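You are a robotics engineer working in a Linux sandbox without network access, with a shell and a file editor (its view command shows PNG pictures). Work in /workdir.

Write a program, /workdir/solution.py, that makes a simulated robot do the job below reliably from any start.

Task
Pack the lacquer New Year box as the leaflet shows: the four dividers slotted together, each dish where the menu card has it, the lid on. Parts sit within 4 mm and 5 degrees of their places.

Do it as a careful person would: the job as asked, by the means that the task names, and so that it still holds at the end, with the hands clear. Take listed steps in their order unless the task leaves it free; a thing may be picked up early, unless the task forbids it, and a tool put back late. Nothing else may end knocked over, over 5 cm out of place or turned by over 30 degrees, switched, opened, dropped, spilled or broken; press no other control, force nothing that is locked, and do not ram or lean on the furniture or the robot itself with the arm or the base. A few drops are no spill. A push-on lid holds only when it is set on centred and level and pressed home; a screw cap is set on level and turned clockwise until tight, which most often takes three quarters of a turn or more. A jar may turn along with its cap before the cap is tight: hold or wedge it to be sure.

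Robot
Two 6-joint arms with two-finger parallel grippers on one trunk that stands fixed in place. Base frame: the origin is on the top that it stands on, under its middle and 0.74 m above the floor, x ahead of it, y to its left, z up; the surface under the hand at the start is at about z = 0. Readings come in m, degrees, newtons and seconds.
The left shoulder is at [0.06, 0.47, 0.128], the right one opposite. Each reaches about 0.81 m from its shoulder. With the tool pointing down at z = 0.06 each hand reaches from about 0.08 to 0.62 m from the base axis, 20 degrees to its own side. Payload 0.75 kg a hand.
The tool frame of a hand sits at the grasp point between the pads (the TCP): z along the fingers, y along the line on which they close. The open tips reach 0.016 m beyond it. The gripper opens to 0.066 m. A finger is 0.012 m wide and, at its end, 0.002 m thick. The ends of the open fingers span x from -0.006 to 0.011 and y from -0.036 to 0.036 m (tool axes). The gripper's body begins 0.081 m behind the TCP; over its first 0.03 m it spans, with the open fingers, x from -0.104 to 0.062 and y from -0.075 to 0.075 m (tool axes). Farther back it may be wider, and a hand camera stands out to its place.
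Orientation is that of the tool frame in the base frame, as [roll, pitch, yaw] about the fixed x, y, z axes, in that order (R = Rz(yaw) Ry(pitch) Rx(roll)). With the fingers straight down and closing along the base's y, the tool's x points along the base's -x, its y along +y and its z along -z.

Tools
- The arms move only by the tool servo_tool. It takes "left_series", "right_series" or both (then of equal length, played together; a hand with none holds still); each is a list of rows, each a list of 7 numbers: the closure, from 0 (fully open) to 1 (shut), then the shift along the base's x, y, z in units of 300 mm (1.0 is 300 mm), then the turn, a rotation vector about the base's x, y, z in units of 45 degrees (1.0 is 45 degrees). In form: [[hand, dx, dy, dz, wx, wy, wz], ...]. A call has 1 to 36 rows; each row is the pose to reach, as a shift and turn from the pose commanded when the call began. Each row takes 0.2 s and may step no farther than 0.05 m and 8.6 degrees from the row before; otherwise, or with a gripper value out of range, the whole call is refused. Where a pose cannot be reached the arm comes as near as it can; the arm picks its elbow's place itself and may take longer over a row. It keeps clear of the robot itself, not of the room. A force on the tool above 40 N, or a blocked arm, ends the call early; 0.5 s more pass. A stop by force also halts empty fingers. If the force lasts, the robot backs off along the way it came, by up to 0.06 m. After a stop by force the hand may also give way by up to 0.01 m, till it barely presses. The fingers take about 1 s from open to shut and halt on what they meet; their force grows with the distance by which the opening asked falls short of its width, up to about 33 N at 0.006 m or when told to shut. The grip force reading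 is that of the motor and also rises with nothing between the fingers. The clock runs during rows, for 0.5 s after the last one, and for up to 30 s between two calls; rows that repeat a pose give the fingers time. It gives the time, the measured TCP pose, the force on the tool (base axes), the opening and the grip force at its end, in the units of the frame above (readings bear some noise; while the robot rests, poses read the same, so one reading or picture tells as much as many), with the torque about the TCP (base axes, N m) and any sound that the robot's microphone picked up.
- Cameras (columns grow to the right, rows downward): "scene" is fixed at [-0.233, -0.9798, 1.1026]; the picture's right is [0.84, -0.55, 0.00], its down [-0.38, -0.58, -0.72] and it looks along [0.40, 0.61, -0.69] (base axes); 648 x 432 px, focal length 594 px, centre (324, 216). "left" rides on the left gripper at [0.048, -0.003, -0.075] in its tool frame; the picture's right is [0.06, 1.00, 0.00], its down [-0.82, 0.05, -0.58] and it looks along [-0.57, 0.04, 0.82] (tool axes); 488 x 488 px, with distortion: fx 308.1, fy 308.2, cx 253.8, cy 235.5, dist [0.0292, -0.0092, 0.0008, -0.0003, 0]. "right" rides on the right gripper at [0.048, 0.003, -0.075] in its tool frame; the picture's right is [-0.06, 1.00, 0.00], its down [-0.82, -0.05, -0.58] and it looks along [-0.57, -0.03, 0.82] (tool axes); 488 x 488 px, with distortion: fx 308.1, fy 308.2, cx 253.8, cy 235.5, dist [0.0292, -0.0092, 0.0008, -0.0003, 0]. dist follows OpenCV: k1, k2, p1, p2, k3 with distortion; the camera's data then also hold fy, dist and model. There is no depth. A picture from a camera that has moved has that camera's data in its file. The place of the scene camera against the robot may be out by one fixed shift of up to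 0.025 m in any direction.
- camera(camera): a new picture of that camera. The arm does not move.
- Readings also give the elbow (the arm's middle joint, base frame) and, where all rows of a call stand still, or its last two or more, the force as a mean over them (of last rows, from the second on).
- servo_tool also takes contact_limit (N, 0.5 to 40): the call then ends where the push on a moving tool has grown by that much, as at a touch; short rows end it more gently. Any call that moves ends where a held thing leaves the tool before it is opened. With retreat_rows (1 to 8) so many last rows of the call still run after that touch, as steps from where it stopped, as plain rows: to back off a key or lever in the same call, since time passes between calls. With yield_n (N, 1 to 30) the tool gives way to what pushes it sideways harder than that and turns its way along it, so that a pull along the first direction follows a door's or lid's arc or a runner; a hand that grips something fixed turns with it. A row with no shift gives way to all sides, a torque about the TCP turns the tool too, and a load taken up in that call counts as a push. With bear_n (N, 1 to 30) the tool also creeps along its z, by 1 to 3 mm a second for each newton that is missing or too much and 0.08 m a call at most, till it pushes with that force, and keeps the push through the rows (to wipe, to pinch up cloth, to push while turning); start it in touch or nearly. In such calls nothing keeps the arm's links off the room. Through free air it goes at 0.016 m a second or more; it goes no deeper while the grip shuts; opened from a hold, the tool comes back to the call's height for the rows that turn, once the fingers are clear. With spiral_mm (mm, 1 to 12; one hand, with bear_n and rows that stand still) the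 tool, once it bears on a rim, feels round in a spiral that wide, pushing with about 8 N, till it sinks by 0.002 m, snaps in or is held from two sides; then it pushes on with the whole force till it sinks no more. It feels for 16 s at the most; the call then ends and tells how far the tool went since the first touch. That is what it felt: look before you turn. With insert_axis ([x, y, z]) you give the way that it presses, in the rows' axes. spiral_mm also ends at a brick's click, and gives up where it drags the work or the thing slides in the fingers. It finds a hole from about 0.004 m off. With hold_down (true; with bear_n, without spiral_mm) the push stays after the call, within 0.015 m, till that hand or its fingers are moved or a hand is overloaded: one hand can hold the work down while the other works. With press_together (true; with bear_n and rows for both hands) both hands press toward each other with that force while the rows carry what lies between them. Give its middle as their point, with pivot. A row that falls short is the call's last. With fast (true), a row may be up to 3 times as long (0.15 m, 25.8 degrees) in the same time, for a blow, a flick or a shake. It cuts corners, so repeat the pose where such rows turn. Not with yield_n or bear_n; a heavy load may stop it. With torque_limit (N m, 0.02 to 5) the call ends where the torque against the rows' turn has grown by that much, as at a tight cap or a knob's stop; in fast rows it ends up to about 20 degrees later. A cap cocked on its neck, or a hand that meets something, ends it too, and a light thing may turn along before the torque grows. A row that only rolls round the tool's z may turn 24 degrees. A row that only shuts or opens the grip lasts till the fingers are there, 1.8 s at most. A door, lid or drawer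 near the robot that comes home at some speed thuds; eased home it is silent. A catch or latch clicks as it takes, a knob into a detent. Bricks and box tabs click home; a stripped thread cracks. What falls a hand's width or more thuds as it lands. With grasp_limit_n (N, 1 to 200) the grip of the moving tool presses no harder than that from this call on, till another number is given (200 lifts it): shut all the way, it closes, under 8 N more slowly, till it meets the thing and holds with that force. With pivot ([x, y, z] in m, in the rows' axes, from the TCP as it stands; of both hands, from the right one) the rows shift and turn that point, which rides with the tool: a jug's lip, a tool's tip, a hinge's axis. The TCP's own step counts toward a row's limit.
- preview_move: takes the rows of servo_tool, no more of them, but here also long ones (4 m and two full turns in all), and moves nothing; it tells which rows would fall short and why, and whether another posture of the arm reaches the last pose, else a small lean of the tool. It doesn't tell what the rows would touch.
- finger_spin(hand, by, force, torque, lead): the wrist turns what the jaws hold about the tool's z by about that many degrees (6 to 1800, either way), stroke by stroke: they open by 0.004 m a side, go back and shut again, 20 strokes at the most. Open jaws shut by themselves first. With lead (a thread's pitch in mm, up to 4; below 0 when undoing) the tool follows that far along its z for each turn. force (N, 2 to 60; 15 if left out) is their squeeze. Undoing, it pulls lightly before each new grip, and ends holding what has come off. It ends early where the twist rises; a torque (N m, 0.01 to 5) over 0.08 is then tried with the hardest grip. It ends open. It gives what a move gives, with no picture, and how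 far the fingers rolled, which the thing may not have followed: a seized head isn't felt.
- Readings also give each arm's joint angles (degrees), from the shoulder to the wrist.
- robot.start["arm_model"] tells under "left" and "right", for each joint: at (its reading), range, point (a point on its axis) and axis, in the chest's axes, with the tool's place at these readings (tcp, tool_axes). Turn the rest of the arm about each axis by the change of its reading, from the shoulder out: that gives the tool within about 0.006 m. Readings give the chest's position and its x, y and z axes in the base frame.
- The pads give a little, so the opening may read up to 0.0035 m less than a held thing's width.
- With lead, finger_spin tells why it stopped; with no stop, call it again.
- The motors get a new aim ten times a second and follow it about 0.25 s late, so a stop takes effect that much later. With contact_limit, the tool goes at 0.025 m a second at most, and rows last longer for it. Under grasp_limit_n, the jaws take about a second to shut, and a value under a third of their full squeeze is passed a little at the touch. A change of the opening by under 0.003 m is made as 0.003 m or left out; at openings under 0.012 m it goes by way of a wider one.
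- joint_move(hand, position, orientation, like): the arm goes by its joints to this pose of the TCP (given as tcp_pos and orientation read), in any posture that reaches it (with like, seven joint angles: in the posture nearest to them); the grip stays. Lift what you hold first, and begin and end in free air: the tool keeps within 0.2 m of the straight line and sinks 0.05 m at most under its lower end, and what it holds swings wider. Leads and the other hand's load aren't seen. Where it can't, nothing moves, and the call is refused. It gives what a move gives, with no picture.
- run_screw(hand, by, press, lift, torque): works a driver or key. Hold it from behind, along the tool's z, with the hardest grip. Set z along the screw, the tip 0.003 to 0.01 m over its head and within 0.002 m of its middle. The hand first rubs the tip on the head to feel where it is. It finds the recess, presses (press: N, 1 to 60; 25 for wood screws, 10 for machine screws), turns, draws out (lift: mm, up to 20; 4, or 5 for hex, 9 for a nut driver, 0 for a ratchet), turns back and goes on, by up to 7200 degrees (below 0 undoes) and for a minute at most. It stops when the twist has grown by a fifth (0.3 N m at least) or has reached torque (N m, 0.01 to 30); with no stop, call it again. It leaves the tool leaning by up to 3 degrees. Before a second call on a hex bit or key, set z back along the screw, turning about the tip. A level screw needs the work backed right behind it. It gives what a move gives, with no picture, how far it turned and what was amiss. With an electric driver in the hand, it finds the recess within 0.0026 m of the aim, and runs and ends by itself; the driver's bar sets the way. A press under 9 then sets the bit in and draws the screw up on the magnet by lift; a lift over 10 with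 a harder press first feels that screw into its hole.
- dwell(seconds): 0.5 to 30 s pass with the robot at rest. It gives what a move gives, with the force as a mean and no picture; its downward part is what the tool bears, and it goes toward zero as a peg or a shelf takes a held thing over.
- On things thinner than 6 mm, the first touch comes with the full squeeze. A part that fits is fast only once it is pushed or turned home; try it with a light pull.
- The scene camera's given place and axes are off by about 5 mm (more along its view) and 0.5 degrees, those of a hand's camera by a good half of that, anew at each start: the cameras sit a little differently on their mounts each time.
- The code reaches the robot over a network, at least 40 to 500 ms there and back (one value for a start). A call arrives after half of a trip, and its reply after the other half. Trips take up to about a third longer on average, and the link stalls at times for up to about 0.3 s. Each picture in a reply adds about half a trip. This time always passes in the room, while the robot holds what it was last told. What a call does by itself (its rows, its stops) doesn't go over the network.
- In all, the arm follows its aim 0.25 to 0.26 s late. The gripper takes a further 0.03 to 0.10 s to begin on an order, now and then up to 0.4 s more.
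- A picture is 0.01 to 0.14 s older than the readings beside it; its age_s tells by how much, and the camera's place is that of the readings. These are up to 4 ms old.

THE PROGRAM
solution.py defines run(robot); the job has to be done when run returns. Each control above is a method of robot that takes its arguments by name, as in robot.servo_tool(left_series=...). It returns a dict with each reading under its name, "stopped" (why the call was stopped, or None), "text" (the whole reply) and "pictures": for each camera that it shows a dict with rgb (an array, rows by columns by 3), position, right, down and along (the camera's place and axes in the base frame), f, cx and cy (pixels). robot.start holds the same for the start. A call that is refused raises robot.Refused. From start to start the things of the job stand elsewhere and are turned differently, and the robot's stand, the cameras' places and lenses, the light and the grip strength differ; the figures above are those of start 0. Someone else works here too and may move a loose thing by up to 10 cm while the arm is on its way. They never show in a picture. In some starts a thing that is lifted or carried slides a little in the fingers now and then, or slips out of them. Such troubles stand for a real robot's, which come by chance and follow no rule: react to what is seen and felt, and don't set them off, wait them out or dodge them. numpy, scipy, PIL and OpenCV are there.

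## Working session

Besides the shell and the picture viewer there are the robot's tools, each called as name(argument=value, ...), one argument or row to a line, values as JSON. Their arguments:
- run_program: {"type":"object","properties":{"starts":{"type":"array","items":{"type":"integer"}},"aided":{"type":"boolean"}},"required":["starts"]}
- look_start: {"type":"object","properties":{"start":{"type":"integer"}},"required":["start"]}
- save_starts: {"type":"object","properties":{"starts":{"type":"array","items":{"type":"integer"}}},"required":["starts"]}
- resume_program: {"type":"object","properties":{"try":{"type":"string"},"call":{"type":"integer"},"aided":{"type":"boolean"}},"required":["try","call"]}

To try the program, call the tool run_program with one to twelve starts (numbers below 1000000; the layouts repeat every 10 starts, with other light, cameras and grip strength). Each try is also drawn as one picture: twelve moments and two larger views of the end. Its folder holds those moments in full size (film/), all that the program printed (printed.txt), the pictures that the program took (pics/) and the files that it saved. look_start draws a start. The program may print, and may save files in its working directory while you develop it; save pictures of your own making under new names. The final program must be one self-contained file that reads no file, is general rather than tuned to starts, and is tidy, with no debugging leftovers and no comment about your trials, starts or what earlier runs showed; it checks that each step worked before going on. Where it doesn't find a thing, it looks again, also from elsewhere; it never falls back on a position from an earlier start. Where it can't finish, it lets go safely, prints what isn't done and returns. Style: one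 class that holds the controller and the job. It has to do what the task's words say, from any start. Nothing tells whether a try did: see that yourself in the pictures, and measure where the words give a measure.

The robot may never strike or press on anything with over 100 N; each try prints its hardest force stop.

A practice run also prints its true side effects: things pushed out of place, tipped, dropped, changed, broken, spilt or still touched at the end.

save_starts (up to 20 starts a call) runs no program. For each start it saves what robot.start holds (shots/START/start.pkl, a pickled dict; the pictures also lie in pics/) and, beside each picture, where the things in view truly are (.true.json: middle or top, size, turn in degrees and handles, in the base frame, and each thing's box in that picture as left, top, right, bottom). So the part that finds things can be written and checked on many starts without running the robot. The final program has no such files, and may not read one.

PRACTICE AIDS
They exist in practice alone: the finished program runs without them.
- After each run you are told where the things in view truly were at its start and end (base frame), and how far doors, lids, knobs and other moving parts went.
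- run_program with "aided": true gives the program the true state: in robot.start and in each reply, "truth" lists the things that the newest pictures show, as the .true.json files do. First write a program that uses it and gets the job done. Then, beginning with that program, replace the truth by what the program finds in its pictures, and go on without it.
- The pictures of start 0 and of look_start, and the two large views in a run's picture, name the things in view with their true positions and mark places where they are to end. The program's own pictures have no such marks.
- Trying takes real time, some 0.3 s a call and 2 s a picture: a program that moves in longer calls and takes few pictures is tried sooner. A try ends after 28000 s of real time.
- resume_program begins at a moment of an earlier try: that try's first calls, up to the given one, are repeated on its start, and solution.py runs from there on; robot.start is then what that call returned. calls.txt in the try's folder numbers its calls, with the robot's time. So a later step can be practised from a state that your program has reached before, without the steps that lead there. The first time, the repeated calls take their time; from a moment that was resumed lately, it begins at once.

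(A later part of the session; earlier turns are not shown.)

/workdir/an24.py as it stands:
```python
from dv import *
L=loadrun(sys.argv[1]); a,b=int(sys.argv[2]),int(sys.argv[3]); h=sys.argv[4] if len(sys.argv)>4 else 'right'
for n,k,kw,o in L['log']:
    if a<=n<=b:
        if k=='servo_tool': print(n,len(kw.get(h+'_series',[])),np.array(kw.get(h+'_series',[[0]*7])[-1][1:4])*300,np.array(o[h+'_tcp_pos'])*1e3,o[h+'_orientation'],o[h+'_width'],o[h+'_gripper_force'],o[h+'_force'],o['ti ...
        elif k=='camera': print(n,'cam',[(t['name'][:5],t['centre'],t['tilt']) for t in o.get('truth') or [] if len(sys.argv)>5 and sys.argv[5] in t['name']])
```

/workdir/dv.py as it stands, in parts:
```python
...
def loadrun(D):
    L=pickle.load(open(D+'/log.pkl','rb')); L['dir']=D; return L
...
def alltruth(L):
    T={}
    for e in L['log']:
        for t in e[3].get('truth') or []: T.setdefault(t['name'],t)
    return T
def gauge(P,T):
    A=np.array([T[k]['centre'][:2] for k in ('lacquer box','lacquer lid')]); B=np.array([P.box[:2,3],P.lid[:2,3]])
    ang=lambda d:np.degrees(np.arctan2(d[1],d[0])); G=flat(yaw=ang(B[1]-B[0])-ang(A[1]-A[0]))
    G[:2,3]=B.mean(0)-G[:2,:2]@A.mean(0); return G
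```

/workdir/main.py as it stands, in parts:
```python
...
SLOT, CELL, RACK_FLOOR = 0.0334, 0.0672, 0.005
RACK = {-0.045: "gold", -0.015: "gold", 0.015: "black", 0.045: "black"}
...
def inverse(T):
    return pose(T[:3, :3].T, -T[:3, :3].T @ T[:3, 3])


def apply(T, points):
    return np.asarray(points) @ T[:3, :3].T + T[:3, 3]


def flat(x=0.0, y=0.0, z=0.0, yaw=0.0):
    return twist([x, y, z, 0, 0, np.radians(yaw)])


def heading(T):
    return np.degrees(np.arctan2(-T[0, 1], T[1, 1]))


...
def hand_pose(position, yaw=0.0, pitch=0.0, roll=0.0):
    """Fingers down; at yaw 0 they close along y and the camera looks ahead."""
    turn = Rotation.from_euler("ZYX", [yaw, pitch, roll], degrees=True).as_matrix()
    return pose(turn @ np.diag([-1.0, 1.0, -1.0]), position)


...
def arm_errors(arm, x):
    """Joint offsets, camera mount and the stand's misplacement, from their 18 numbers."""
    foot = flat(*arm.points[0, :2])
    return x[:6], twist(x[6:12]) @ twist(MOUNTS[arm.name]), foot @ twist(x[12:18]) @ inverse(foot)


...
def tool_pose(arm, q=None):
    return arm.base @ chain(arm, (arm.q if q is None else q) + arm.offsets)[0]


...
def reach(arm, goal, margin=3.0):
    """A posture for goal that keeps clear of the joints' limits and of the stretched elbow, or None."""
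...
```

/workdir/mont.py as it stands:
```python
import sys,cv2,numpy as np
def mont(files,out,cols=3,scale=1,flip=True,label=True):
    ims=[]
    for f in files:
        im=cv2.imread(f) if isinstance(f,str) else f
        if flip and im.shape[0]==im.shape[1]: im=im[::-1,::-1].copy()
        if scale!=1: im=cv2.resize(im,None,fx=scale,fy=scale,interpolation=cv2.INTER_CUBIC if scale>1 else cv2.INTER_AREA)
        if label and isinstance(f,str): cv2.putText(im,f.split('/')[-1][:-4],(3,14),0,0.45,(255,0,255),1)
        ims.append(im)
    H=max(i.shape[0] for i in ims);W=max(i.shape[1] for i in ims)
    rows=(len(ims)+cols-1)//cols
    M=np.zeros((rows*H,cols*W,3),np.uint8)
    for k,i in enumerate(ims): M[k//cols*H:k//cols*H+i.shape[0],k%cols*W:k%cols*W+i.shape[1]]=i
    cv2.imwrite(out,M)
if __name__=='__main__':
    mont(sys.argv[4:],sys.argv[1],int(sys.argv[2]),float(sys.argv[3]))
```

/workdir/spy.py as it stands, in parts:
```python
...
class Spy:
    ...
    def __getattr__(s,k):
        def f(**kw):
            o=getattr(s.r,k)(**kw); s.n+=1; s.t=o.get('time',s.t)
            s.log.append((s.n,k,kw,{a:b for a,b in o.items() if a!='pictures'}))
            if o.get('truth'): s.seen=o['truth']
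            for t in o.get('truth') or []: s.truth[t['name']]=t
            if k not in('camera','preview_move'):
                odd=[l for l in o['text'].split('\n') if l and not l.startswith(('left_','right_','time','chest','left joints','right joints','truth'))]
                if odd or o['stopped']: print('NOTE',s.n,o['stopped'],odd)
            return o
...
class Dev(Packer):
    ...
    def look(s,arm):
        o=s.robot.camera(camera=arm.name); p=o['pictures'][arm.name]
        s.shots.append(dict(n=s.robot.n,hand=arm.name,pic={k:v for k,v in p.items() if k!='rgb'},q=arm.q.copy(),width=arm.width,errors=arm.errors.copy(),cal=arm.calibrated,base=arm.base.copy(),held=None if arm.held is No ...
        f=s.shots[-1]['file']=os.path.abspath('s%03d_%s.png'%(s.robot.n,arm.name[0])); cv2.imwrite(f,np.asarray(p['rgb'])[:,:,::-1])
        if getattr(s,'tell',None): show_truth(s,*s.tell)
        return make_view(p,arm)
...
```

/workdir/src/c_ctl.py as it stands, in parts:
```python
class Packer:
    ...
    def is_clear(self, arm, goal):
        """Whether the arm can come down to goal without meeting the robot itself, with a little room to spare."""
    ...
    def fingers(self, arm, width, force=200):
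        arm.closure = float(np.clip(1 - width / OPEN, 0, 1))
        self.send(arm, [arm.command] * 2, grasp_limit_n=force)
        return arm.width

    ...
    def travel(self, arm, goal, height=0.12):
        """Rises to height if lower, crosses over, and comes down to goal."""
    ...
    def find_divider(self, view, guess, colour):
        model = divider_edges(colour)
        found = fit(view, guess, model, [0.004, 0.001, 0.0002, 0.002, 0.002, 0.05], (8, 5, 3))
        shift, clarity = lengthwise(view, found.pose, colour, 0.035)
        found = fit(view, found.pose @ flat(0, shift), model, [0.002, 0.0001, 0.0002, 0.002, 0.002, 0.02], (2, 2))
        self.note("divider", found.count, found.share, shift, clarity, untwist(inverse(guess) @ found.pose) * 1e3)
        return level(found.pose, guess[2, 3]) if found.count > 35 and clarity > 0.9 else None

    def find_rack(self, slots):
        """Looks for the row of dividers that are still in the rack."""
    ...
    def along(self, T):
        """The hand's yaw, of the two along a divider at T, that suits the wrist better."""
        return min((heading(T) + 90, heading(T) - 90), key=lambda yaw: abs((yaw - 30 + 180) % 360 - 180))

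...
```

run_program(
  starts=[30,31,33,34,35,37,38,39],
  aided=true,
)

```text
start 30: the program ran to its end; ended at 785 s after 677 calls; force stops 0; side effects: none; picture: runs/018_start30/film.png
truly, at the start (base frame, m): lacquer box middle [0.39, -0.14, 0.026], turned -83.0 degrees; gold divider middle [0.118, -0.308, 0.017], turned -63.0 degrees; black divider middle [0.172, -0.281, 0.017], turned -63.0 degrees; gold divider middle [0.145, -0.294, 0.017], turned -63.0 degrees; black divider middle [0.199, -0.267, 0.017], turned -63.0 degrees; bean dish middle [0.351, 0.03, 0.019], turned -87.0 degrees; chestnut dish middle [0.242, 0.242, 0.019], turned -28.0 degrees; pea dish middle [0.482, 0.114, 0.019], turned -2.0 degrees; fish cake dish middle [0.21, -0.08, 0.019], turned -3.0 degrees; prawn dish middle [0.453, 0.201, 0.019], turned 78.0 degrees; omelette dish middle [0.158, 0.117, 0.019], turned 112.0 degrees; kelp dish middle [0.43, 0.028, 0.019], turned 140.0 degrees; lotus root dish middle [0.369, 0.208, 0.019], turned -171.0 degrees; roe dish middle [0.239, 0.039, 0.019], turned -161.0 degrees; lacquer lid middle [0.454, -0.435, 0.018], turned -81.0 degrees; divider rack middle [0.158, -0.287, 0.008], turned -63.0 degrees
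truly, at the end (base frame, m): lacquer box middle [0.391, -0.139, 0.026], turned -83.0 degrees; gold divider middle [0.424, -0.135, 0.018], turned -83.0 degrees; black divider middle [0.387, -0.105, 0.018], turned -173.0 degrees; gold divider middle [0.357, -0.144, 0.018], turned -83.0 degrees; black divider middle [0.395, -0.173, 0.018], turned -173.0 degrees; bean dish middle [0.314, -0.082, 0.025], turned -11.0 degrees; chestnut dish middle [0.324, -0.147, 0.025], turned -103.0 degrees; pea dish middle [0.333, -0.214, 0.025], turned 57.0 degrees; fish cake dish middle [0.382, -0.072, 0.025], turned 27.0 degrees; prawn dish middle [0.391, -0.14, 0.025], turned 63.0 degrees; omelette dish middle [0.4, -0.205, 0.025], turned 128.0 degrees; lotus root dish middle [0.457, -0.13, 0.025], turned -95.0 degrees; roe dish middle [0.467, -0.197, 0.025], turned 94.0 degrees; lacquer lid middle [0.391, -0.139, 0.064], turned -82.0 degrees; spinner nut middle [0.237, 0.45, 0.013], turned -90.0 degrees; oil cup middle [0.307, 0.49, 0.015], turned -90.0 degrees

start 31: the program ran to its end; ended at 1388 s after 822 calls; force stops 0; side effects: none; picture: runs/018_start31/film.png
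truly, at the start (base frame, m): lacquer box middle [0.357, -0.151, 0.026], turned -108.0 degrees; gold divider middle [0.203, -0.424, 0.017], turned -102.0 degrees; black divider middle [0.262, -0.437, 0.017], turned -102.0 degrees; gold divider middle [0.233, -0.43, 0.017], turned -102.0 degrees; black divider middle [0.291, -0.443, 0.017], turned -102.0 degrees; bean dish middle [0.34, 0.022, 0.019], turned -88.0 degrees; chestnut dish middle [0.215, 0.229, 0.019], turned -71.0 degrees; pea dish middle [0.467, 0.127, 0.019], turned 6.0 degrees; fish cake dish middle [0.156, -0.027, 0.019], turned 37.0 degrees; prawn dish middle [0.447, 0.241, 0.019], turned 54.0 degrees; omelette dish middle [0.248, 0.032, 0.019], turned 76.0 degrees; kelp dish middle [0.435, 0.05, 0.019], turned 158.0 degrees; lotus root dish middle [0.362, 0.242, 0.019], turned 165.0 degrees; roe dish middle [0.247, 0.137, 0.019], turned -111.0 degrees; lacquer lid middle [0.457, -0.42, 0.018], turned -93.0 degrees; leaflet middle [0.617, 0.009, 0.133], turned -93.0 degrees
truly, at the end (base frame, m): lacquer box middle [0.359, -0.148, 0.026], turned -108.0 degrees; gold divider middle [0.392, -0.159, 0.018], turned 72.0 degrees; black divider middle [0.369, -0.116, 0.018], turned 162.0 degrees; gold divider middle [0.327, -0.138, 0.018], turned -108.0 degrees; black divider middle [0.349, -0.18, 0.018], turned 162.0 degrees; bean dish middle [0.316, -0.064, 0.025], turned -44.0 degrees; chestnut dish middle [0.296, -0.127, 0.025], turned -162.0 degrees; pea dish middle [0.277, -0.19, 0.025], turned 52.0 degrees; fish cake dish middle [0.379, -0.083, 0.025], turned 37.0 degrees; prawn dish middle [0.361, -0.146, 0.025], turned 24.0 degrees; omelette dish middle [0.339, -0.214, 0.025], turned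 76.0 degrees; kelp dish middle [0.444, -0.105, 0.025], turned 84.0 degrees; lotus root dish middle [0.425, -0.169, 0.025], turned 30.0 degrees; roe dish middle [0.404, -0.234, 0.025], turned 98.0 degrees; lacquer lid middle [0.36, -0.149, 0.064], turned -108.0 degrees; divider rack middle [0.25, -0.434, 0.008], turned -102.0 degrees

start 33: the program ran to its end; ended at 981 s after 694 calls; force stops 0; side effects: none; picture: runs/018_start33/film.png
truly, at the start (base frame, m): lacquer box middle [0.329, -0.163, 0.026], turned -80.0 degrees; gold divider middle [0.194, -0.443, 0.017], turned -81.0 degrees; black divider middle [0.253, -0.434, 0.017], turned -81.0 degrees; gold divider middle [0.224, -0.438, 0.017], turned -81.0 degrees; black divider middle [0.283, -0.429, 0.017], turned -81.0 degrees; bean dish middle [0.354, 0.047, 0.019], turned -74.0 degrees; chestnut dish middle [0.173, 0.148, 0.019], turned -31.0 degrees; pea dish middle [0.436, 0.117, 0.019], turned -5.0 degrees; fish cake dish middle [0.204, 0.007, 0.019], turned 65.0 degrees; prawn dish middle [0.421, 0.193, 0.019], turned 81.0 degrees; omelette dish middle [0.272, 0.084, 0.019], turned 93.0 degrees; kelp dish middle [0.433, 0.02, 0.019], turned 155.0 degrees; lotus root dish middle [0.256, 0.156, 0.019], turned -158.0 degrees; roe dish middle [0.347, 0.125, 0.019], turned -130.0 degrees; lacquer lid middle [0.45, -0.441, 0.018], turned -98.0 degrees; leaflet middle [0.603, 0.038, 0.133], turned -82.0 degrees
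truly, at the end (base frame, m): lacquer box middle [0.33, -0.162, 0.026], turned -80.0 degrees; gold divider middle [0.363, -0.156, 0.018], turned 100.0 degrees; black divider middle [0.323, -0.129, 0.018], turned -170.0 degrees; gold divider middle [0.296, -0.168, 0.018], turned -80.0 degrees; black divider middle [0.336, -0.195, 0.018], turned -170.0 degrees; bean dish middle [0.251, -0.109, 0.025], turned 16.0 degrees; pea dish middle [0.275, -0.24, 0.025], turned 157.0 degrees; fish cake dish middle [0.317, -0.096, 0.025], turned 95.0 degrees; prawn dish middle [0.329, -0.164, 0.025], turned 36.0 degrees; omelette dish middle [0.342, -0.229, 0.025], turned 123.0 degrees; kelp dish middle [0.384, -0.084, 0.025], turned 155.0 degrees; lotus root dish middle [0.396, -0.151, 0.025], turned 101.0 degrees; roe dish middle [0.406, -0.217, 0.025], turned 94.0 degrees; lacquer lid middle [0.33, -0.161, 0.064], turned -80.0 degrees; divider rack middle [0.237, -0.436, 0.008], turned -82.0 degrees; spinner nut middle [0.237, 0.45, 0.013], turned -90.0 degrees

start 34: the program ran to its end; ended at 1341 s after 988 calls; force stops 3, the hardest at 50 N; side effects: none; picture: runs/018_start34/film.png
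truly, at the start (base frame, m): lacquer box middle [0.32, -0.134, 0.026], turned -93.0 degrees; gold divider middle [0.194, -0.446, 0.017], turned -81.0 degrees; black divider middle [0.253, -0.437, 0.017], turned -81.0 degrees; gold divider middle [0.224, -0.442, 0.017], turned -81.0 degrees; black divider middle [0.283, -0.433, 0.017], turned -81.0 degrees; bean dish middle [0.347, 0.031, 0.019], turned -96.0 degrees; chestnut dish middle [0.146, 0.208, 0.019], turned -67.0 degrees; pea dish middle [0.433, 0.117, 0.019], turned -4.0 degrees; fish cake dish middle [0.142, -0.018, 0.019], turned -2.0 degrees; prawn dish middle [0.527, 0.218, 0.019], turned 99.0 degrees; omelette dish middle [0.166, 0.084, 0.019], turned 139.0 degrees; kelp dish middle [0.43, 0.037, 0.019], turned 141.0 degrees; lotus root dish middle [0.256, 0.178, 0.019], turned -166.0 degrees; roe dish middle [0.334, 0.108, 0.019], turned -133.0 degrees; lacquer lid middle [0.46, -0.458, 0.018], turned -88.0 degrees; leaflet middle [0.622, -0.049, 0.133], turned -84.0 degrees
truly, at the end (base frame, m): lacquer box middle [0.32, -0.134, 0.026], turned -93.0 degrees; black divider middle [0.321, -0.1, 0.018], turned 177.0 degrees; black divider middle [0.318, -0.168, 0.018], turned 177.0 degrees; bean dish middle [0.256, -0.064, 0.025], turned -37.0 degrees; chestnut dish middle [0.146, 0.208, 0.019], turned -67.0 degrees; kelp dish middle [0.222, 0.085, 0.023], turned 25.0 degrees; lotus root dish middle [0.253, 0.038, 0.056], turned -163.0 degrees; roe dish middle [0.248, 0.04, 0.019], turned -142.0 degrees; lacquer lid middle [0.32, -0.133, 0.064], turned -93.0 degrees; divider rack middle [0.238, -0.44, 0.008], turned -81.0 degrees; fan propeller middle [0.44, 0.465, 0.016], turned -90.0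 degrees; menu card middle [0.669, -0.412, 0.107], turned -91.0 degrees; square wooden lid middle [0.287, -0.77, 0.021], turned -90.0 degrees

start 35: the program ran to its end; ended at 868 s after 713 calls; force stops 0; side effects: none; picture: runs/018_start35/film.png
truly, at the start (base frame, m): lacquer box middle [0.343, -0.124, 0.026], turned -84.0 degrees; gold divider middle [0.177, -0.374, 0.017], turned -87.0 degrees; black divider middle [0.237, -0.37, 0.017], turned -87.0 degrees; gold divider middle [0.207, -0.372, 0.017], turned -87.0 degrees; black divider middle [0.267, -0.369, 0.017], turned -87.0 degrees; bean dish middle [0.34, 0.043, 0.019], turned -62.0 degrees; chestnut dish middle [0.231, 0.231, 0.019], turned -54.0 degrees; pea dish middle [0.443, 0.139, 0.019], turned -5.0 degrees; fish cake dish middle [0.154, -0.052, 0.019], turned -3.0 degrees; prawn dish middle [0.472, 0.235, 0.019], turned 101.0 degrees; omelette dish middle [0.21, 0.049, 0.019], turned 90.0 degrees; kelp dish middle [0.425, 0.054, 0.019], turned 165.0 degrees; lotus root dish middle [0.26, 0.127, 0.019], turned 158.0 degrees; roe dish middle [0.36, 0.142, 0.019], turned -155.0 degrees; lacquer lid middle [0.451, -0.441, 0.018], turned -80.0 degrees; divider rack middle [0.222, -0.371, 0.008], turned -87.0 degrees
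truly, at the end (base frame, m): lacquer box middle [0.342, -0.124, 0.026], turned -84.0 degrees; gold divider middle [0.376, -0.12, 0.018], turned 96.0 degrees; black divider middle [0.339, -0.09, 0.018], turned -174.0 degrees; gold divider middle [0.308, -0.127, 0.018], turned -84.0 degrees; black divider middle [0.346, -0.157, 0.018], turned -174.0 degrees; bean dish middle [0.27, -0.065, 0.025], turned -3.0 degrees; chestnut dish middle [0.276, -0.131, 0.025], turned -129.0 degrees; pea dish middle [0.283, -0.197, 0.025], turned -110.0 degrees; fish cake dish middle [0.335, -0.057, 0.025], turned 12.0 degrees; prawn dish middle [0.343, -0.124, 0.025], turned 101.0 degrees; omelette dish middle [0.348, -0.191, 0.025], turned 105.0 degrees; kelp dish middle [0.402, -0.05, 0.025], turned 135.0 degrees; lotus root dish middle [0.41, -0.117, 0.025], turned -97.0 degrees; roe dish middle [0.415, -0.183, 0.025], turned 70.0 degrees; lacquer lid middle [0.343, -0.123, 0.064], turned -84.0 degrees; divider rack middle [0.22, -0.372, 0.008], turned -87.0 degrees

start 37: the program ran to its end; ended at 1054 s after 720 calls; force stops 0; side effects: none; picture: runs/018_start37/film.png
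truly, at the start (base frame, m): lacquer box middle [0.31, -0.148, 0.026], turned -76.0 degrees; gold divider middle [0.209, -0.41, 0.017], turned -109.0 degrees; black divider middle [0.266, -0.43, 0.017], turned -109.0 degrees; gold divider middle [0.238, -0.42, 0.017], turned -109.0 degrees; black divider middle [0.294, -0.439, 0.017], turned -109.0 degrees; bean dish middle [0.342, 0.023, 0.019], turned -79.0 degrees; chestnut dish middle [0.249, 0.213, 0.019], turned -73.0 degrees; pea dish middle [0.442, 0.136, 0.019], turned -21.0 degrees; fish cake dish middle [0.253, 0.029, 0.019], turned 29.0 degrees; prawn dish middle [0.421, 0.249, 0.019], turned 58.0 degrees; omelette dish middle [0.16, 0.068, 0.019], turned 88.0 degrees; kelp dish middle [0.463, 0.041, 0.019], turned 157.0 degrees; lotus root dish middle [0.333, 0.234, 0.019], turned -148.0 degrees; roe dish middle [0.343, 0.141, 0.019], turned -152.0 degrees; lacquer lid middle [0.46, -0.415, 0.018], turned -90.0 degrees; leaflet middle [0.609, -0.008, 0.133], turned -91.0 degrees
truly, at the end (base frame, m): lacquer box middle [0.31, -0.148, 0.026], turned -76.0 degrees; gold divider middle [0.343, -0.139, 0.018], turned -76.0 degrees; black divider middle [0.302, -0.115, 0.018], turned -166.0 degrees; gold divider middle [0.277, -0.156, 0.018], turned -76.0 degrees; black divider middle [0.319, -0.18, 0.018], turned -166.0 degrees; bean dish middle [0.228, -0.1, 0.025], turned -20.0 degrees; chestnut dish middle [0.246, -0.165, 0.025], turned -149.0 degrees; pea dish middle [0.261, -0.231, 0.025], turned 160.0 degrees; fish cake dish middle [0.294, -0.082, 0.025], turned 59.0 degrees; prawn dish middle [0.312, -0.147, 0.025], turned 13.0 degrees; omelette dish middle [0.326, -0.212, 0.025], turned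 118.0 degrees; kelp dish middle [0.358, -0.066, 0.025], turned 112.0 degrees; lotus root dish middle [0.377, -0.132, 0.025], turned 122.0 degrees; roe dish middle [0.392, -0.198, 0.025], turned 73.0 degrees; lacquer lid middle [0.31, -0.149, 0.064], turned -76.0 degrees; divider rack middle [0.254, -0.425, 0.008], turned -109.0 degrees

start 38: the program ran to its end; ended at 974 s after 733 calls; force stops 0; side effects: none; picture: runs/018_start38/film.png
truly, at the start (base frame, m): lacquer box middle [0.38, -0.263, 0.026], turned -102.0 degrees; gold divider middle [0.194, -0.506, 0.017], turned -110.0 degrees; black divider middle [0.251, -0.526, 0.017], turned -110.0 degrees; gold divider middle [0.223, -0.516, 0.017], turned -110.0 degrees; black divider middle [0.279, -0.536, 0.017], turned -110.0 degrees; bean dish middle [0.359, -0.053, 0.019], turned -82.0 degrees; chestnut dish middle [0.152, 0.095, 0.019], turned -75.0 degrees; pea dish middle [0.438, 0.021, 0.019], turned -22.0 degrees; fish cake dish middle [0.172, -0.097, 0.019], turned 16.0 degrees; prawn dish middle [0.43, 0.143, 0.019], turned 87.0 degrees; omelette dish middle [0.269, 0.061, 0.019], turned 114.0 degrees; kelp dish middle [0.444, -0.069, 0.019], turned 170.0 degrees; lotus root dish middle [0.325, 0.154, 0.019], turned -173.0 degrees; roe dish middle [0.347, 0.036, 0.019], turned -129.0 degrees; lacquer lid middle [0.452, -0.51, 0.018], turned -90.0 degrees; divider rack middle [0.237, -0.521, 0.008], turned -110.0 degrees
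truly, at the end (base frame, m): lacquer box middle [0.381, -0.263, 0.026], turned -102.0 degrees; chestnut dish middle [0.315, -0.249, 0.025], turned -160.0 degrees; pea dish middle [0.301, -0.315, 0.025], turned 158.0 degrees; fish cake dish middle [0.395, -0.197, 0.025], turned 16.0 degrees; prawn dish middle [0.379, -0.264, 0.025], turned 7.0 degrees; lacquer lid middle [0.381, -0.262, 0.064], turned -102.0 degrees; spinner nut middle [0.237, 0.35, 0.013], turned -90.0 degrees; oil cup middle [0.307, 0.39, 0.015], turned -90.0 degrees; shaft collar middle [0.237, 0.43, 0.006], turned -90.0 degrees; divider rack middle [0.238, -0.521, 0.008], turned -109.0 degrees; fan propeller middle [0.44, 0.365, 0.016], turned -90.0 degrees; fan frame middle [0.357, 0.6, 0.045], turned -90.0 degrees; leaflet middle [0.625, -0.163, 0.133], turned -92.0 degrees; menu card middle [0.666, -0.526, 0.107], turned -89.0 degrees; leaflet middle [0.641, 0.54, 0.133], turned -90.0 degrees

start 39: the program ran to its end; ended at 1195 s after 841 calls; force stops 0; side effects: none; picture: runs/018_start39/film.png
truly, at the start (base frame, m): lacquer box middle [0.392, -0.146, 0.026], turned -103.0 degrees; gold divider middle [0.182, -0.447, 0.017], turned -91.0 degrees; black divider middle [0.242, -0.448, 0.017], turned -91.0 degrees; gold divider middle [0.212, -0.447, 0.017], turned -91.0 degrees; black divider middle [0.272, -0.448, 0.017], turned -91.0 degrees; bean dish middle [0.337, 0.029, 0.019], turned -98.0 degrees; chestnut dish middle [0.273, 0.242, 0.019], turned -75.0 degrees; pea dish middle [0.427, 0.133, 0.019], turned -10.0 degrees; fish cake dish middle [0.175, -0.057, 0.019], turned 61.0 degrees; prawn dish middle [0.427, 0.256, 0.019], turned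 67.0 degrees; omelette dish middle [0.18, 0.114, 0.019], turned 111.0 degrees; kelp dish middle [0.47, 0.038, 0.019], turned 166.0 degrees; lotus root dish middle [0.348, 0.235, 0.019], turned -176.0 degrees; roe dish middle [0.292, 0.158, 0.019], turned -126.0 degrees; lacquer lid middle [0.441, -0.446, 0.018], turned -87.0 degrees; leaflet middle [0.64, -0.063, 0.133], turned -88.0 degrees
truly, at the end (base frame, m): lacquer box middle [0.392, -0.146, 0.026], turned -103.0 degrees; gold divider middle [0.183, -0.446, 0.017], turned -92.0 degrees; black divider middle [0.399, -0.113, 0.018], turned 167.0 degrees; gold divider middle [0.358, -0.139, 0.018], turned -103.0 degrees; black divider middle [0.384, -0.179, 0.018], turned 167.0 degrees; bean dish middle [0.341, -0.064, 0.025], turned -39.0 degrees; chestnut dish middle [0.325, -0.132, 0.025], turned 179.0 degrees; pea dish middle [0.309, -0.197, 0.025], turned 35.0 degrees; fish cake dish middle [0.406, -0.079, 0.025], turned 61.0 degrees; prawn dish middle [0.392, -0.146, 0.025], turned -39.0 degrees; omelette dish middle [0.376, -0.211, 0.025], turned 110.0 degrees; kelp dish middle [0.474, -0.094, 0.025], turned 108.0 degrees; lotus root dish middle [0.456, -0.162, 0.025], turned -101.0 degrees; roe dish middle [0.443, -0.228, 0.025], turned 100.0 degrees; lacquer lid middle [0.391, -0.146, 0.064], turned -103.0 degrees; divider rack middle [0.228, -0.447, 0.008], turned -92.0 degrees
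```

```bash
cd /workdir; for d in runs/018*; do echo == $d; grep -E "TROUBLE|MOVED|NOTE|Error|WALL" $d/out.txt | cut -c1-220 | head -8; done
```

```text
== runs/018_start30
WALL 617.0423593521118
== runs/018_start31
WALL 968.4758896827698
== runs/018_start33
WALL 746.9213726520538
== runs/018_start34
NOTE 274 stopped in row 3 (right hand): the held thing left the tool; the commanded pose is now the measured one ['stopped in row 3 (right hand): the held thing left the tool; the commanded pose is now the measured one']
NOTE 321 stopped in row 1 (left hand): the force on the tool passed its limit at 43 N (the readings are from after the stop); the commanded pose is now the measured one ['stops so far: 1, the hardest at 43 N', 'stopped i
NOTE 322 None ['stops so far: 1, the hardest at 43 N']
NOTE 323 None ['stops so far: 1, the hardest at 43 N']
NOTE 325 None ['stops so far: 1, the hardest at 43 N']
NOTE 326 None ['stops so far: 1, the hardest at 43 N']
NOTE 329 None ['stops so far: 1, the hardest at 43 N']
NOTE 330 None ['stops so far: 1, the hardest at 43 N']
== runs/018_start35
WALL 671.1595375537872
== runs/018_start37
WALL 795.7098042964935
== runs/018_start38
WALL 717.3945796489716
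== runs/018_start39
TROUBLE div0 a divider stands too near the arm's foot
WALL 866.3615064620972
```

```bash
cd /workdir; sed -i "s/if l and not l.startswith(('left_'/if l and not l.startswith(('stops so far','left_'/" spy.py; cat > ev.py <<'E'
from dv import *
def shot_tool(L,s):
    a=Record(**L['arms'][s['hand']].__dict__); a.offsets,a.mount,a.base=arm_errors(a,s['errors']); a.base=s['base']; return tool_pose(a,s['q'])
def events(D,thr=1.5,verbose=True):
    L=loadrun(D); T=alltruth(L); P=Record(); st=L['state']
    # gauge from the survey checkpoint
    try: ck=pickle.load(open(D+'/ck_survey.pkl','rb'))[1]; G=gauge(Record(box=ck['box'],lid=ck['lid']),T)
    except Exception as e: print('no gauge',e); return
    last={}; ref=None; out=[]; handled=set()
    for s in L['shots']:
        tr=s['truth'] or []; heldt=None
        if s.get('held') is not None:
            tool=shot_tool(L,s); H=tool@s['held']
            c=[(np.linalg.norm(apply(G,t['centre'])-apply(H,[0,0,.016])),i) for i,t in enumerate(tr) if 'rack' not in t['name'] and 'box' not in t['name']]
            if c and min(c)[0]<.04:
                heldt=tr[min(c)[1]]; d=apply(inverse(H),apply(G,heldt['centre'])); d=s['held'][:3,:3]@d; handled.add(heldt['name'])
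                key=(s['hand'],heldt['name'],round(s['held'][0,3],5))
                if ref is None or ref[0]!=key: ref=(key,d,heldt['tilt'])
                dd=(d-ref[1])*1e3
                if (np.linalg.norm(dd)>thr+1.5 or heldt['tilt']>3) and verbose: out.append('%d SLIDE %s %s %s tilt %s w %.1f'%(s['n'],s['hand'][0],heldt['name'],dd,heldt['tilt'],s['width']*1e3))
            else: out.append('%d LOST %s w %.1f'%(s['n'],s['hand'],s['width']*1e3))
        else: ref=None
        for t in tr:
            if t is heldt or 'divider' in t['name'] and 'rack' not in t['name'] or t['name']=='leaflet': 
                if t is heldt: last.pop(t['name'],None)
                continue
            p=np.array(t['centre'])
            if t['name'] in last and np.linalg.norm(p-last[t['name']][0])>.006: out.append('%d MOVED %s since %d: %s -> %s tilt %s yaw %s->%s'%(s['n'],t['name'],last[t['name']][1],last[t['name']][0]*1e3,p*1e3,t['tilt'],last[t['name']][2],t['yaw']))
            last[t['name']]=(p,s['n'],t['yaw'])
    return out
if __name__=='__main__':
    for D in sys.argv[1:]:
        print('==',D); o=events(D) or []
        for l in o[:14]: print('  ',l)
E
python3 ev.py runs/018* | cut -c1-170
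```

```text
== runs/018_start30
   60 SLIDE r gold divider [ 0.18 -0.85 -0.32] tilt 7 w 3.2
   137 SLIDE r black divider [ 0.95 -0.25 -1.04] tilt 9 w 3.2
   142 SLIDE r black divider [ 1.91 -1.15 -5.52] tilt 12 w 2.9
   182 SLIDE r black divider [-0.27  0.46 -0.55] tilt 4 w 3.1
== runs/018_start31
   352 SLIDE r lotus root dish [-0.01  2.    2.33] tilt 0 w 44.8
   369 MOVED kelp dish since 362: [435.  50.  19.] -> [485.  39.  19.] tilt 0 yaw 158.0->160.0
   446 SLIDE r kelp dish [ 2.87 -0.51  6.44] tilt 1 w 44.3
   806 SLIDE r lacquer lid [-0.16 -0.09 10.51] tilt 0 w 30.2
   813 SLIDE r lacquer lid [ 0.36 -0.45 10.62] tilt 0 w 30.2
   816 SLIDE r lacquer lid [ 1.2  -0.08  8.53] tilt 0 w 30.5
== runs/018_start33
   78 SLIDE r gold divider [-1.28  0.77 -3.04] tilt 3 w 3.0
   303 MOVED lotus root dish since 296: [256. 156.  19.] -> [311. 129.  19.] tilt 0 yaw -158.0->-158.0
   306 MOVED lotus root dish since 303: [311. 129.  19.] -> [329. 120.  19.] tilt 0 yaw -158.0->-154.0
== runs/018_start34
   277 LOST right w 0.0
   452 SLIDE l kelp dish [ 1.37 -0.73 -4.32] tilt 1 w 44.5
   508 MOVED kelp dish since 497: [252.  39.  93.] -> [258.  47.  93.] tilt 1 yaw 45.0->44.0
   540 MOVED kelp dish since 508: [258.  47.  93.] -> [222.  85.  23.] tilt 90 yaw 44.0->25.0
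   575 MOVED prawn dish since 568: [527. 218.  19.] -> [582. 234.  19.] tilt 0 yaw 99.0->98.0
   578 MOVED prawn dish since 575: [582. 234.  19.] -> [615. 243.  19.] tilt 0 yaw 98.0->95.0
   745 SLIDE r pea dish [-1.38 -0.09  7.27] tilt 0 w 44.3
== runs/018_start35
== runs/018_start37
   573 SLIDE r pea dish [ 1.18 -0.02  3.33] tilt 1 w 44.5
== runs/018_start38
   70 SLIDE r gold divider [-0.99  1.93 -3.88] tilt 5 w 3.0
   448 SLIDE l prawn dish [1.52 0.92 5.9 ] tilt 0 w 44.4
   469 MOVED prawn dish since 465: [263.  31.  19.] -> [181.  13.  19.] tilt 0 yaw 52.0->52.0
   471 LOST right w 0.0
   473 LOST right w 0.0
   480 LOST right w 62.1
   499 LOST right w 62.1
== runs/018_start39
   374 MOVED kelp dish since 358: [241.  37.  19.] -> [282. 104.  19.] tilt 0 yaw 151.0->138.0
   378 MOVED kelp dish since 374: [282. 104.  19.] -> [289. 115.  19.] tilt 0 yaw 138.0->137.0
```

```bash
cd /workdir; sed -n '4,24p' runs/018_start30/out.txt | cut -c1-120; python3 - <<'E'
from dv import *
for D,ns in (('runs/018_start30',(range(36,70),range(120,146))),('runs/018_start38',(range(50,72),))):
  L=loadrun(D)
  for r in ns:
    for s in L['shots']:
        if s['n'] in r: print(D[-2:],s['n'],s['held'] is not None,[(t['name'][:4],t['centre'],t['tilt'],t['foot_top_z']) for t in s['truth'] if 'divider' in t['name'] and 'rack' not in t['name'] and (t['tilt'] or t['foot_top_z'][0]>.007)])
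E
python3 an24.py runs/018_start34 270 279 right roe
```

```text
27 rack 0.5332 [ 0.15 -0.28] 27.0
29 divider 70 0.875 -0.0007 1.7284 [ 1.45 -0.75  0.01  0.    0.01 17.56]
31 try 0 0 118.006 True
36 divider 39 0.6964 -0.001 1.2635 [-0.22 -1.    0.03  0.03 -0.02 -4.11]
40 grip [-0.38 -0.47 -0.5  -1.55  2.67  5.65]
42 width 0.0031
45 lowest -1
47 box False [0. 0. 0. 0. 0. 0.]
49 hover [ 0.32 -0.7   0.57 -0.84  1.    1.03]
52 low [ 0.24 -0.23  0.25  1.41  0.69 -2.55]
53 square [-0.41 -0.36 -0.57  1.23 -1.54 -3.97]
54 square [-0.91 -0.45 -1.37 -0.74 -0.21 -0.85]
56 down 0.018 [-1.71 -0.03 -1.26 -5.62  5.32  3.38]
57 down 0.008 [-1.93  0.17 -3.64 -4.72  5.24  2.21]
58 down -0.003 [ -1.98   0.18 -14.49 -11.74  14.69   2.83]
59 down -0.008 [ -2.06   0.19 -19.47 -12.66  16.64   3.51]
59 seated [  2.4   -0.27  11.43  10.06 -18.33  -3.51]
66 locate box [-0.14  0.22  0.    0.    0.    0.69]
   TRUE gold divider [36.34  0.58 30.  ] 0 tilt 7 [0.006, 0.054]
MARK div0 66 t=104
68 divider 71 0.8875 0.0003 1.7948 [ 0.05  0.25  0.01 -0.    0.   -3.97]
30 36 False []
30 42 True []
30 45 True [('gold', [0.118, -0.309, 0.098], 0, [0.085, 0.11])]
30 47 True [('gold', [0.423, -0.137, 0.093], 0, [0.081, 0.105])]
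30 55 True [('gold', [0.424, -0.135, 0.048], 0, [0.035, 0.06])]
30 60 True [('gold', [0.426, -0.135, 0.03], 7, [0.006, 0.054])]
30 66 False [('gold', [0.426, -0.135, 0.03], 7, [0.006, 0.054])]
30 68 False [('gold', [0.426, -0.135, 0.03], 7, [0.006, 0.054])]
30 122 True [('gold', [0.426, -0.135, 0.03], 7, [0.006, 0.054])]
30 125 True [('gold', [0.426, -0.135, 0.03], 7, [0.006, 0.054]), ('blac', [0.172, -0.279, 0.097], 0, [0.085, 0.109])]
30 127 True [('gold', [0.426, -0.135, 0.03], 7, [0.006, 0.054]), ('blac', [0.388, -0.108, 0.094], 0, [0.081, 0.106])]
30 137 True [('gold', [0.426, -0.135, 0.03], 7, [0.006, 0.054]), ('blac', [0.387, -0.107, 0.048], 9, [0.02, 0.076]), ('gold', [0.356, -0.143, 0.018], 2, [0.006, 0.03])]
30 142 True [('gold', [0.426, -0.134, 0.03], 7, [0.006, 0.054]), ('blac', [0.387, -0.106, 0.038], 12, [0.006, 0.071])]
38 50 True [('gold', [0.413, -0.271, 0.095], 0, [0.083, 0.107])]
38 65 True [('gold', [0.412, -0.269, 0.049], 0, [0.036, 0.061])]
38 70 True [('gold', [0.413, -0.27, 0.026], 5, [0.006, 0.046])]
270 2 [0. 0. 0.] [247.9  42.3  37. ] [-175.8, 23.8, -101.9] 0.0443 17.4 [-1.7, -4.0, -0.2] 364.0
271 cam [('roe d', [0.25, 0.043, 0.019], 0)]
272 4 [ 1.38 -1.1  59.05] [249.7  41.9  73.7] [-175.6, 22.9, -102.0] 0.0443 17.6 [0.0, -0.1, -3.2] 365.4
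273 cam [('roe d', [0.25, 0.042, 0.055], 1)]
274 3 [ 0.64 -1.85 41.55] [252.8  42.8 116.1] [-175.2, 22.7, -102.2] 0.0332 0.1 [0.5, 0.1, -3.1] 366.9
275 27 [ 137.32 -245.84   -2.24] [ 388.4 -202.   121.2] [-178.8, 28.7, 136.1] 0.0 17.6 [-2.9, -3.5, -0.9] 372.9
276 2 [ -1.52  -0.31 -24.96] [ 388.7 -202.6  100.6] [-179.5, 28.8, 136.0] 0.0 18.1 [0.4, -0.2, 1.6] 373.8
277 cam [('roe d', [0.251, 0.044, 0.019], 0)]
278 3 [ -0.12   1.15 -22.67] [ 388.4 -200.7   78.4] [-179.1, 28.6, 136.4] 0.0 17.7 [0.0, -0.4, 2.1] 375.1
279 4 [ -0.02   0.14 -22.54] [ 387.7 -200.7   55.2] [-179.1, 28.7, 136.4] 0.0 17.8 [0.0, 0.2, 1.5] 376.4
```

```bash
cd /workdir; sed -n '1,8p' runs/018_start39/out.txt | cut -c1-150; grep -m1 -A22 "MARK div0" runs/018_start39/out.txt | grep try | cut -c1-60; cat > solution.py <<'E'
import sys; sys.path.insert(0,'/workdir')
from spy import *
def run(robot):
    sys.stdout=open('out.txt','w',buffering=1); s=Dev(robot,'/workdir/runs/018_start39/ck_survey.pkl'); a=s.right
    s.rack=s.find_rack(RACK); D=s.rack@flat(-.045,0,RACK_FLOOR)
    above=hand_pose([0,0,0],s.along(D),28); above[:3,3]=D[:3,3]+[0,0,.235]-above[:3,:3]@a.mount[:3,3]
    s.travel(a,above); D=s.find_divider(s.look(a),D,'gold'); print(D[:3,3],heading(D))
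    for w in (.018,.010):
      s.fingers(a,w)
      for side in (-90,90):
        for lean in (0,15,30,40,50):
            line=''
            for roll in (0,6):
              for off in (.045,.055,.062,.069,.076,.083,.09):
                g=hand_pose(apply(D,[0,off,.018]),heading(D)+side,lean*np.sign(side),roll*np.sign(side))@flat(-.004,0,-.008)
                line+='L' if reach(a,g) is None else '+' if s.is_clear(a,g) else '.'
              line+=' '
            print(w,side,lean,line)
E
```

```text
[ 1.07  1.44  2.01  2.3   0.92  1.38 41.67  0.97  2.65  1.04  0.92] dq [ 0.   -0.31 -0.24 -4.36  0.93  2.12] mount [ 0.38 -2.   -1.96  0.03  0.03  0.0
['kelp', 'lotus root', 'roe', 'fish cake', 'prawn', 'omelette', 'bean', 'chestnut', 'pea']
MARK survey 25 t=57
27 rack 0.5748 [ 0.23 -0.44] -3.0
29 divider 69 0.8625 -0.0127 1.9001 [  1.09 -12.75   0.01  -0.     0.    13.68]
31 try 0 0 87.7838 False
32 try 0 0 87.7838 False
33 try 0.015 15 -92.2162 False
56 try 0 0 87.784 True
100 try 0 0 87.406 True
```

resume_program(
  try="018_start39",
  call=25,
)

```text
start 39: the program ran to its end; ended at 172 s after 286 calls; force stops 0; side effects: none; picture: runs/019_start39/film.png
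truly, at the start (base frame, m): lacquer box middle [0.392, -0.146, 0.026], turned -103.0 degrees; gold divider middle [0.182, -0.447, 0.017], turned -91.0 degrees; black divider middle [0.242, -0.448, 0.017], turned -91.0 degrees; gold divider middle [0.212, -0.447, 0.017], turned -91.0 degrees; black divider middle [0.272, -0.448, 0.017], turned -91.0 degrees; bean dish middle [0.337, 0.029, 0.019], turned -98.0 degrees; chestnut dish middle [0.273, 0.242, 0.019], turned -75.0 degrees; pea dish middle [0.427, 0.133, 0.019], turned -10.0 degrees; fish cake dish middle [0.175, -0.057, 0.019], turned 61.0 degrees; prawn dish middle [0.427, 0.256, 0.019], turned 67.0 degrees; omelette dish middle [0.18, 0.114, 0.019], turned 111.0 degrees; kelp dish middle [0.47, 0.038, 0.019], turned 166.0 degrees; lotus root dish middle [0.348, 0.235, 0.019], turned -176.0 degrees; roe dish middle [0.292, 0.158, 0.019], turned -126.0 degrees; lacquer lid middle [0.441, -0.446, 0.018], turned -87.0 degrees; leaflet middle [0.64, -0.063, 0.133], turned -88.0 degrees
truly, at the end (base frame, m): lacquer box middle [0.392, -0.146, 0.026], turned -103.0 degrees; gold divider middle [0.182, -0.447, 0.017], turned -91.0 degrees; black divider middle [0.242, -0.448, 0.017], turned -91.0 degrees; gold divider middle [0.212, -0.447, 0.017], turned -91.0 degrees; black divider middle [0.272, -0.448, 0.017], turned -91.0 degrees; bean dish middle [0.337, 0.029, 0.019], turned -98.0 degrees; chestnut dish middle [0.273, 0.242, 0.019], turned -75.0 degrees; pea dish middle [0.427, 0.133, 0.019], turned -10.0 degrees; fish cake dish middle [0.175, -0.057, 0.019], turned 61.0 degrees; prawn dish middle [0.427, 0.256, 0.019], turned 67.0 degrees; omelette dish middle [0.18, 0.114, 0.019], turned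 111.0 degrees; kelp dish middle [0.47, 0.038, 0.019], turned 166.0 degrees; lotus root dish middle [0.348, 0.235, 0.019], turned -176.0 degrees; roe dish middle [0.292, 0.158, 0.019], turned -126.0 degrees; lacquer lid middle [0.441, -0.446, 0.018], turned -87.0 degrees; divider rack middle [0.227, -0.447, 0.008], turned -91.0 degrees
```

```bash
cd /workdir; cut -c1-150 runs/019*/out.txt
```

```text
27 rack 0.5772 [ 0.23 -0.45] -3.0
29 divider 65 0.8125 -0.0047 1.8215 [ 0.57 -4.75  0.01 -0.01  0.   13.38]
[ 0.18 -0.45  0.01] -2.233171107391064
0.018 -90 0 ....... ....... 
0.018 -90 15 ....... ....... 
0.018 -90 30 ....... ....... 
0.018 -90 40 ....... ....... 
0.018 -90 50 ....... ....... 
0.018 90 0 ......+ .....++ 
0.018 90 15 ....+++ ..+++++ 
0.018 90 30 ..+++++ .++++++ 
0.018 90 40 ..+++++ .++++++ 
0.018 90 50 ...++++ ..+++++ 
0.01 -90 0 ....... ....... 
0.01 -90 15 ....... ....... 
0.01 -90 30 ....... ....... 
0.01 -90 40 ....... ....... 
0.01 -90 50 ....... ....... 
0.01 90 0 .....++ ....+++ 
0.01 90 15 ...++++ ..+++++ 
0.01 90 30 ..+++++ .++++++ 
0.01 90 40 .++++++ .++++++ 
0.01 90 50 ..+++++ ..+++++ 
```

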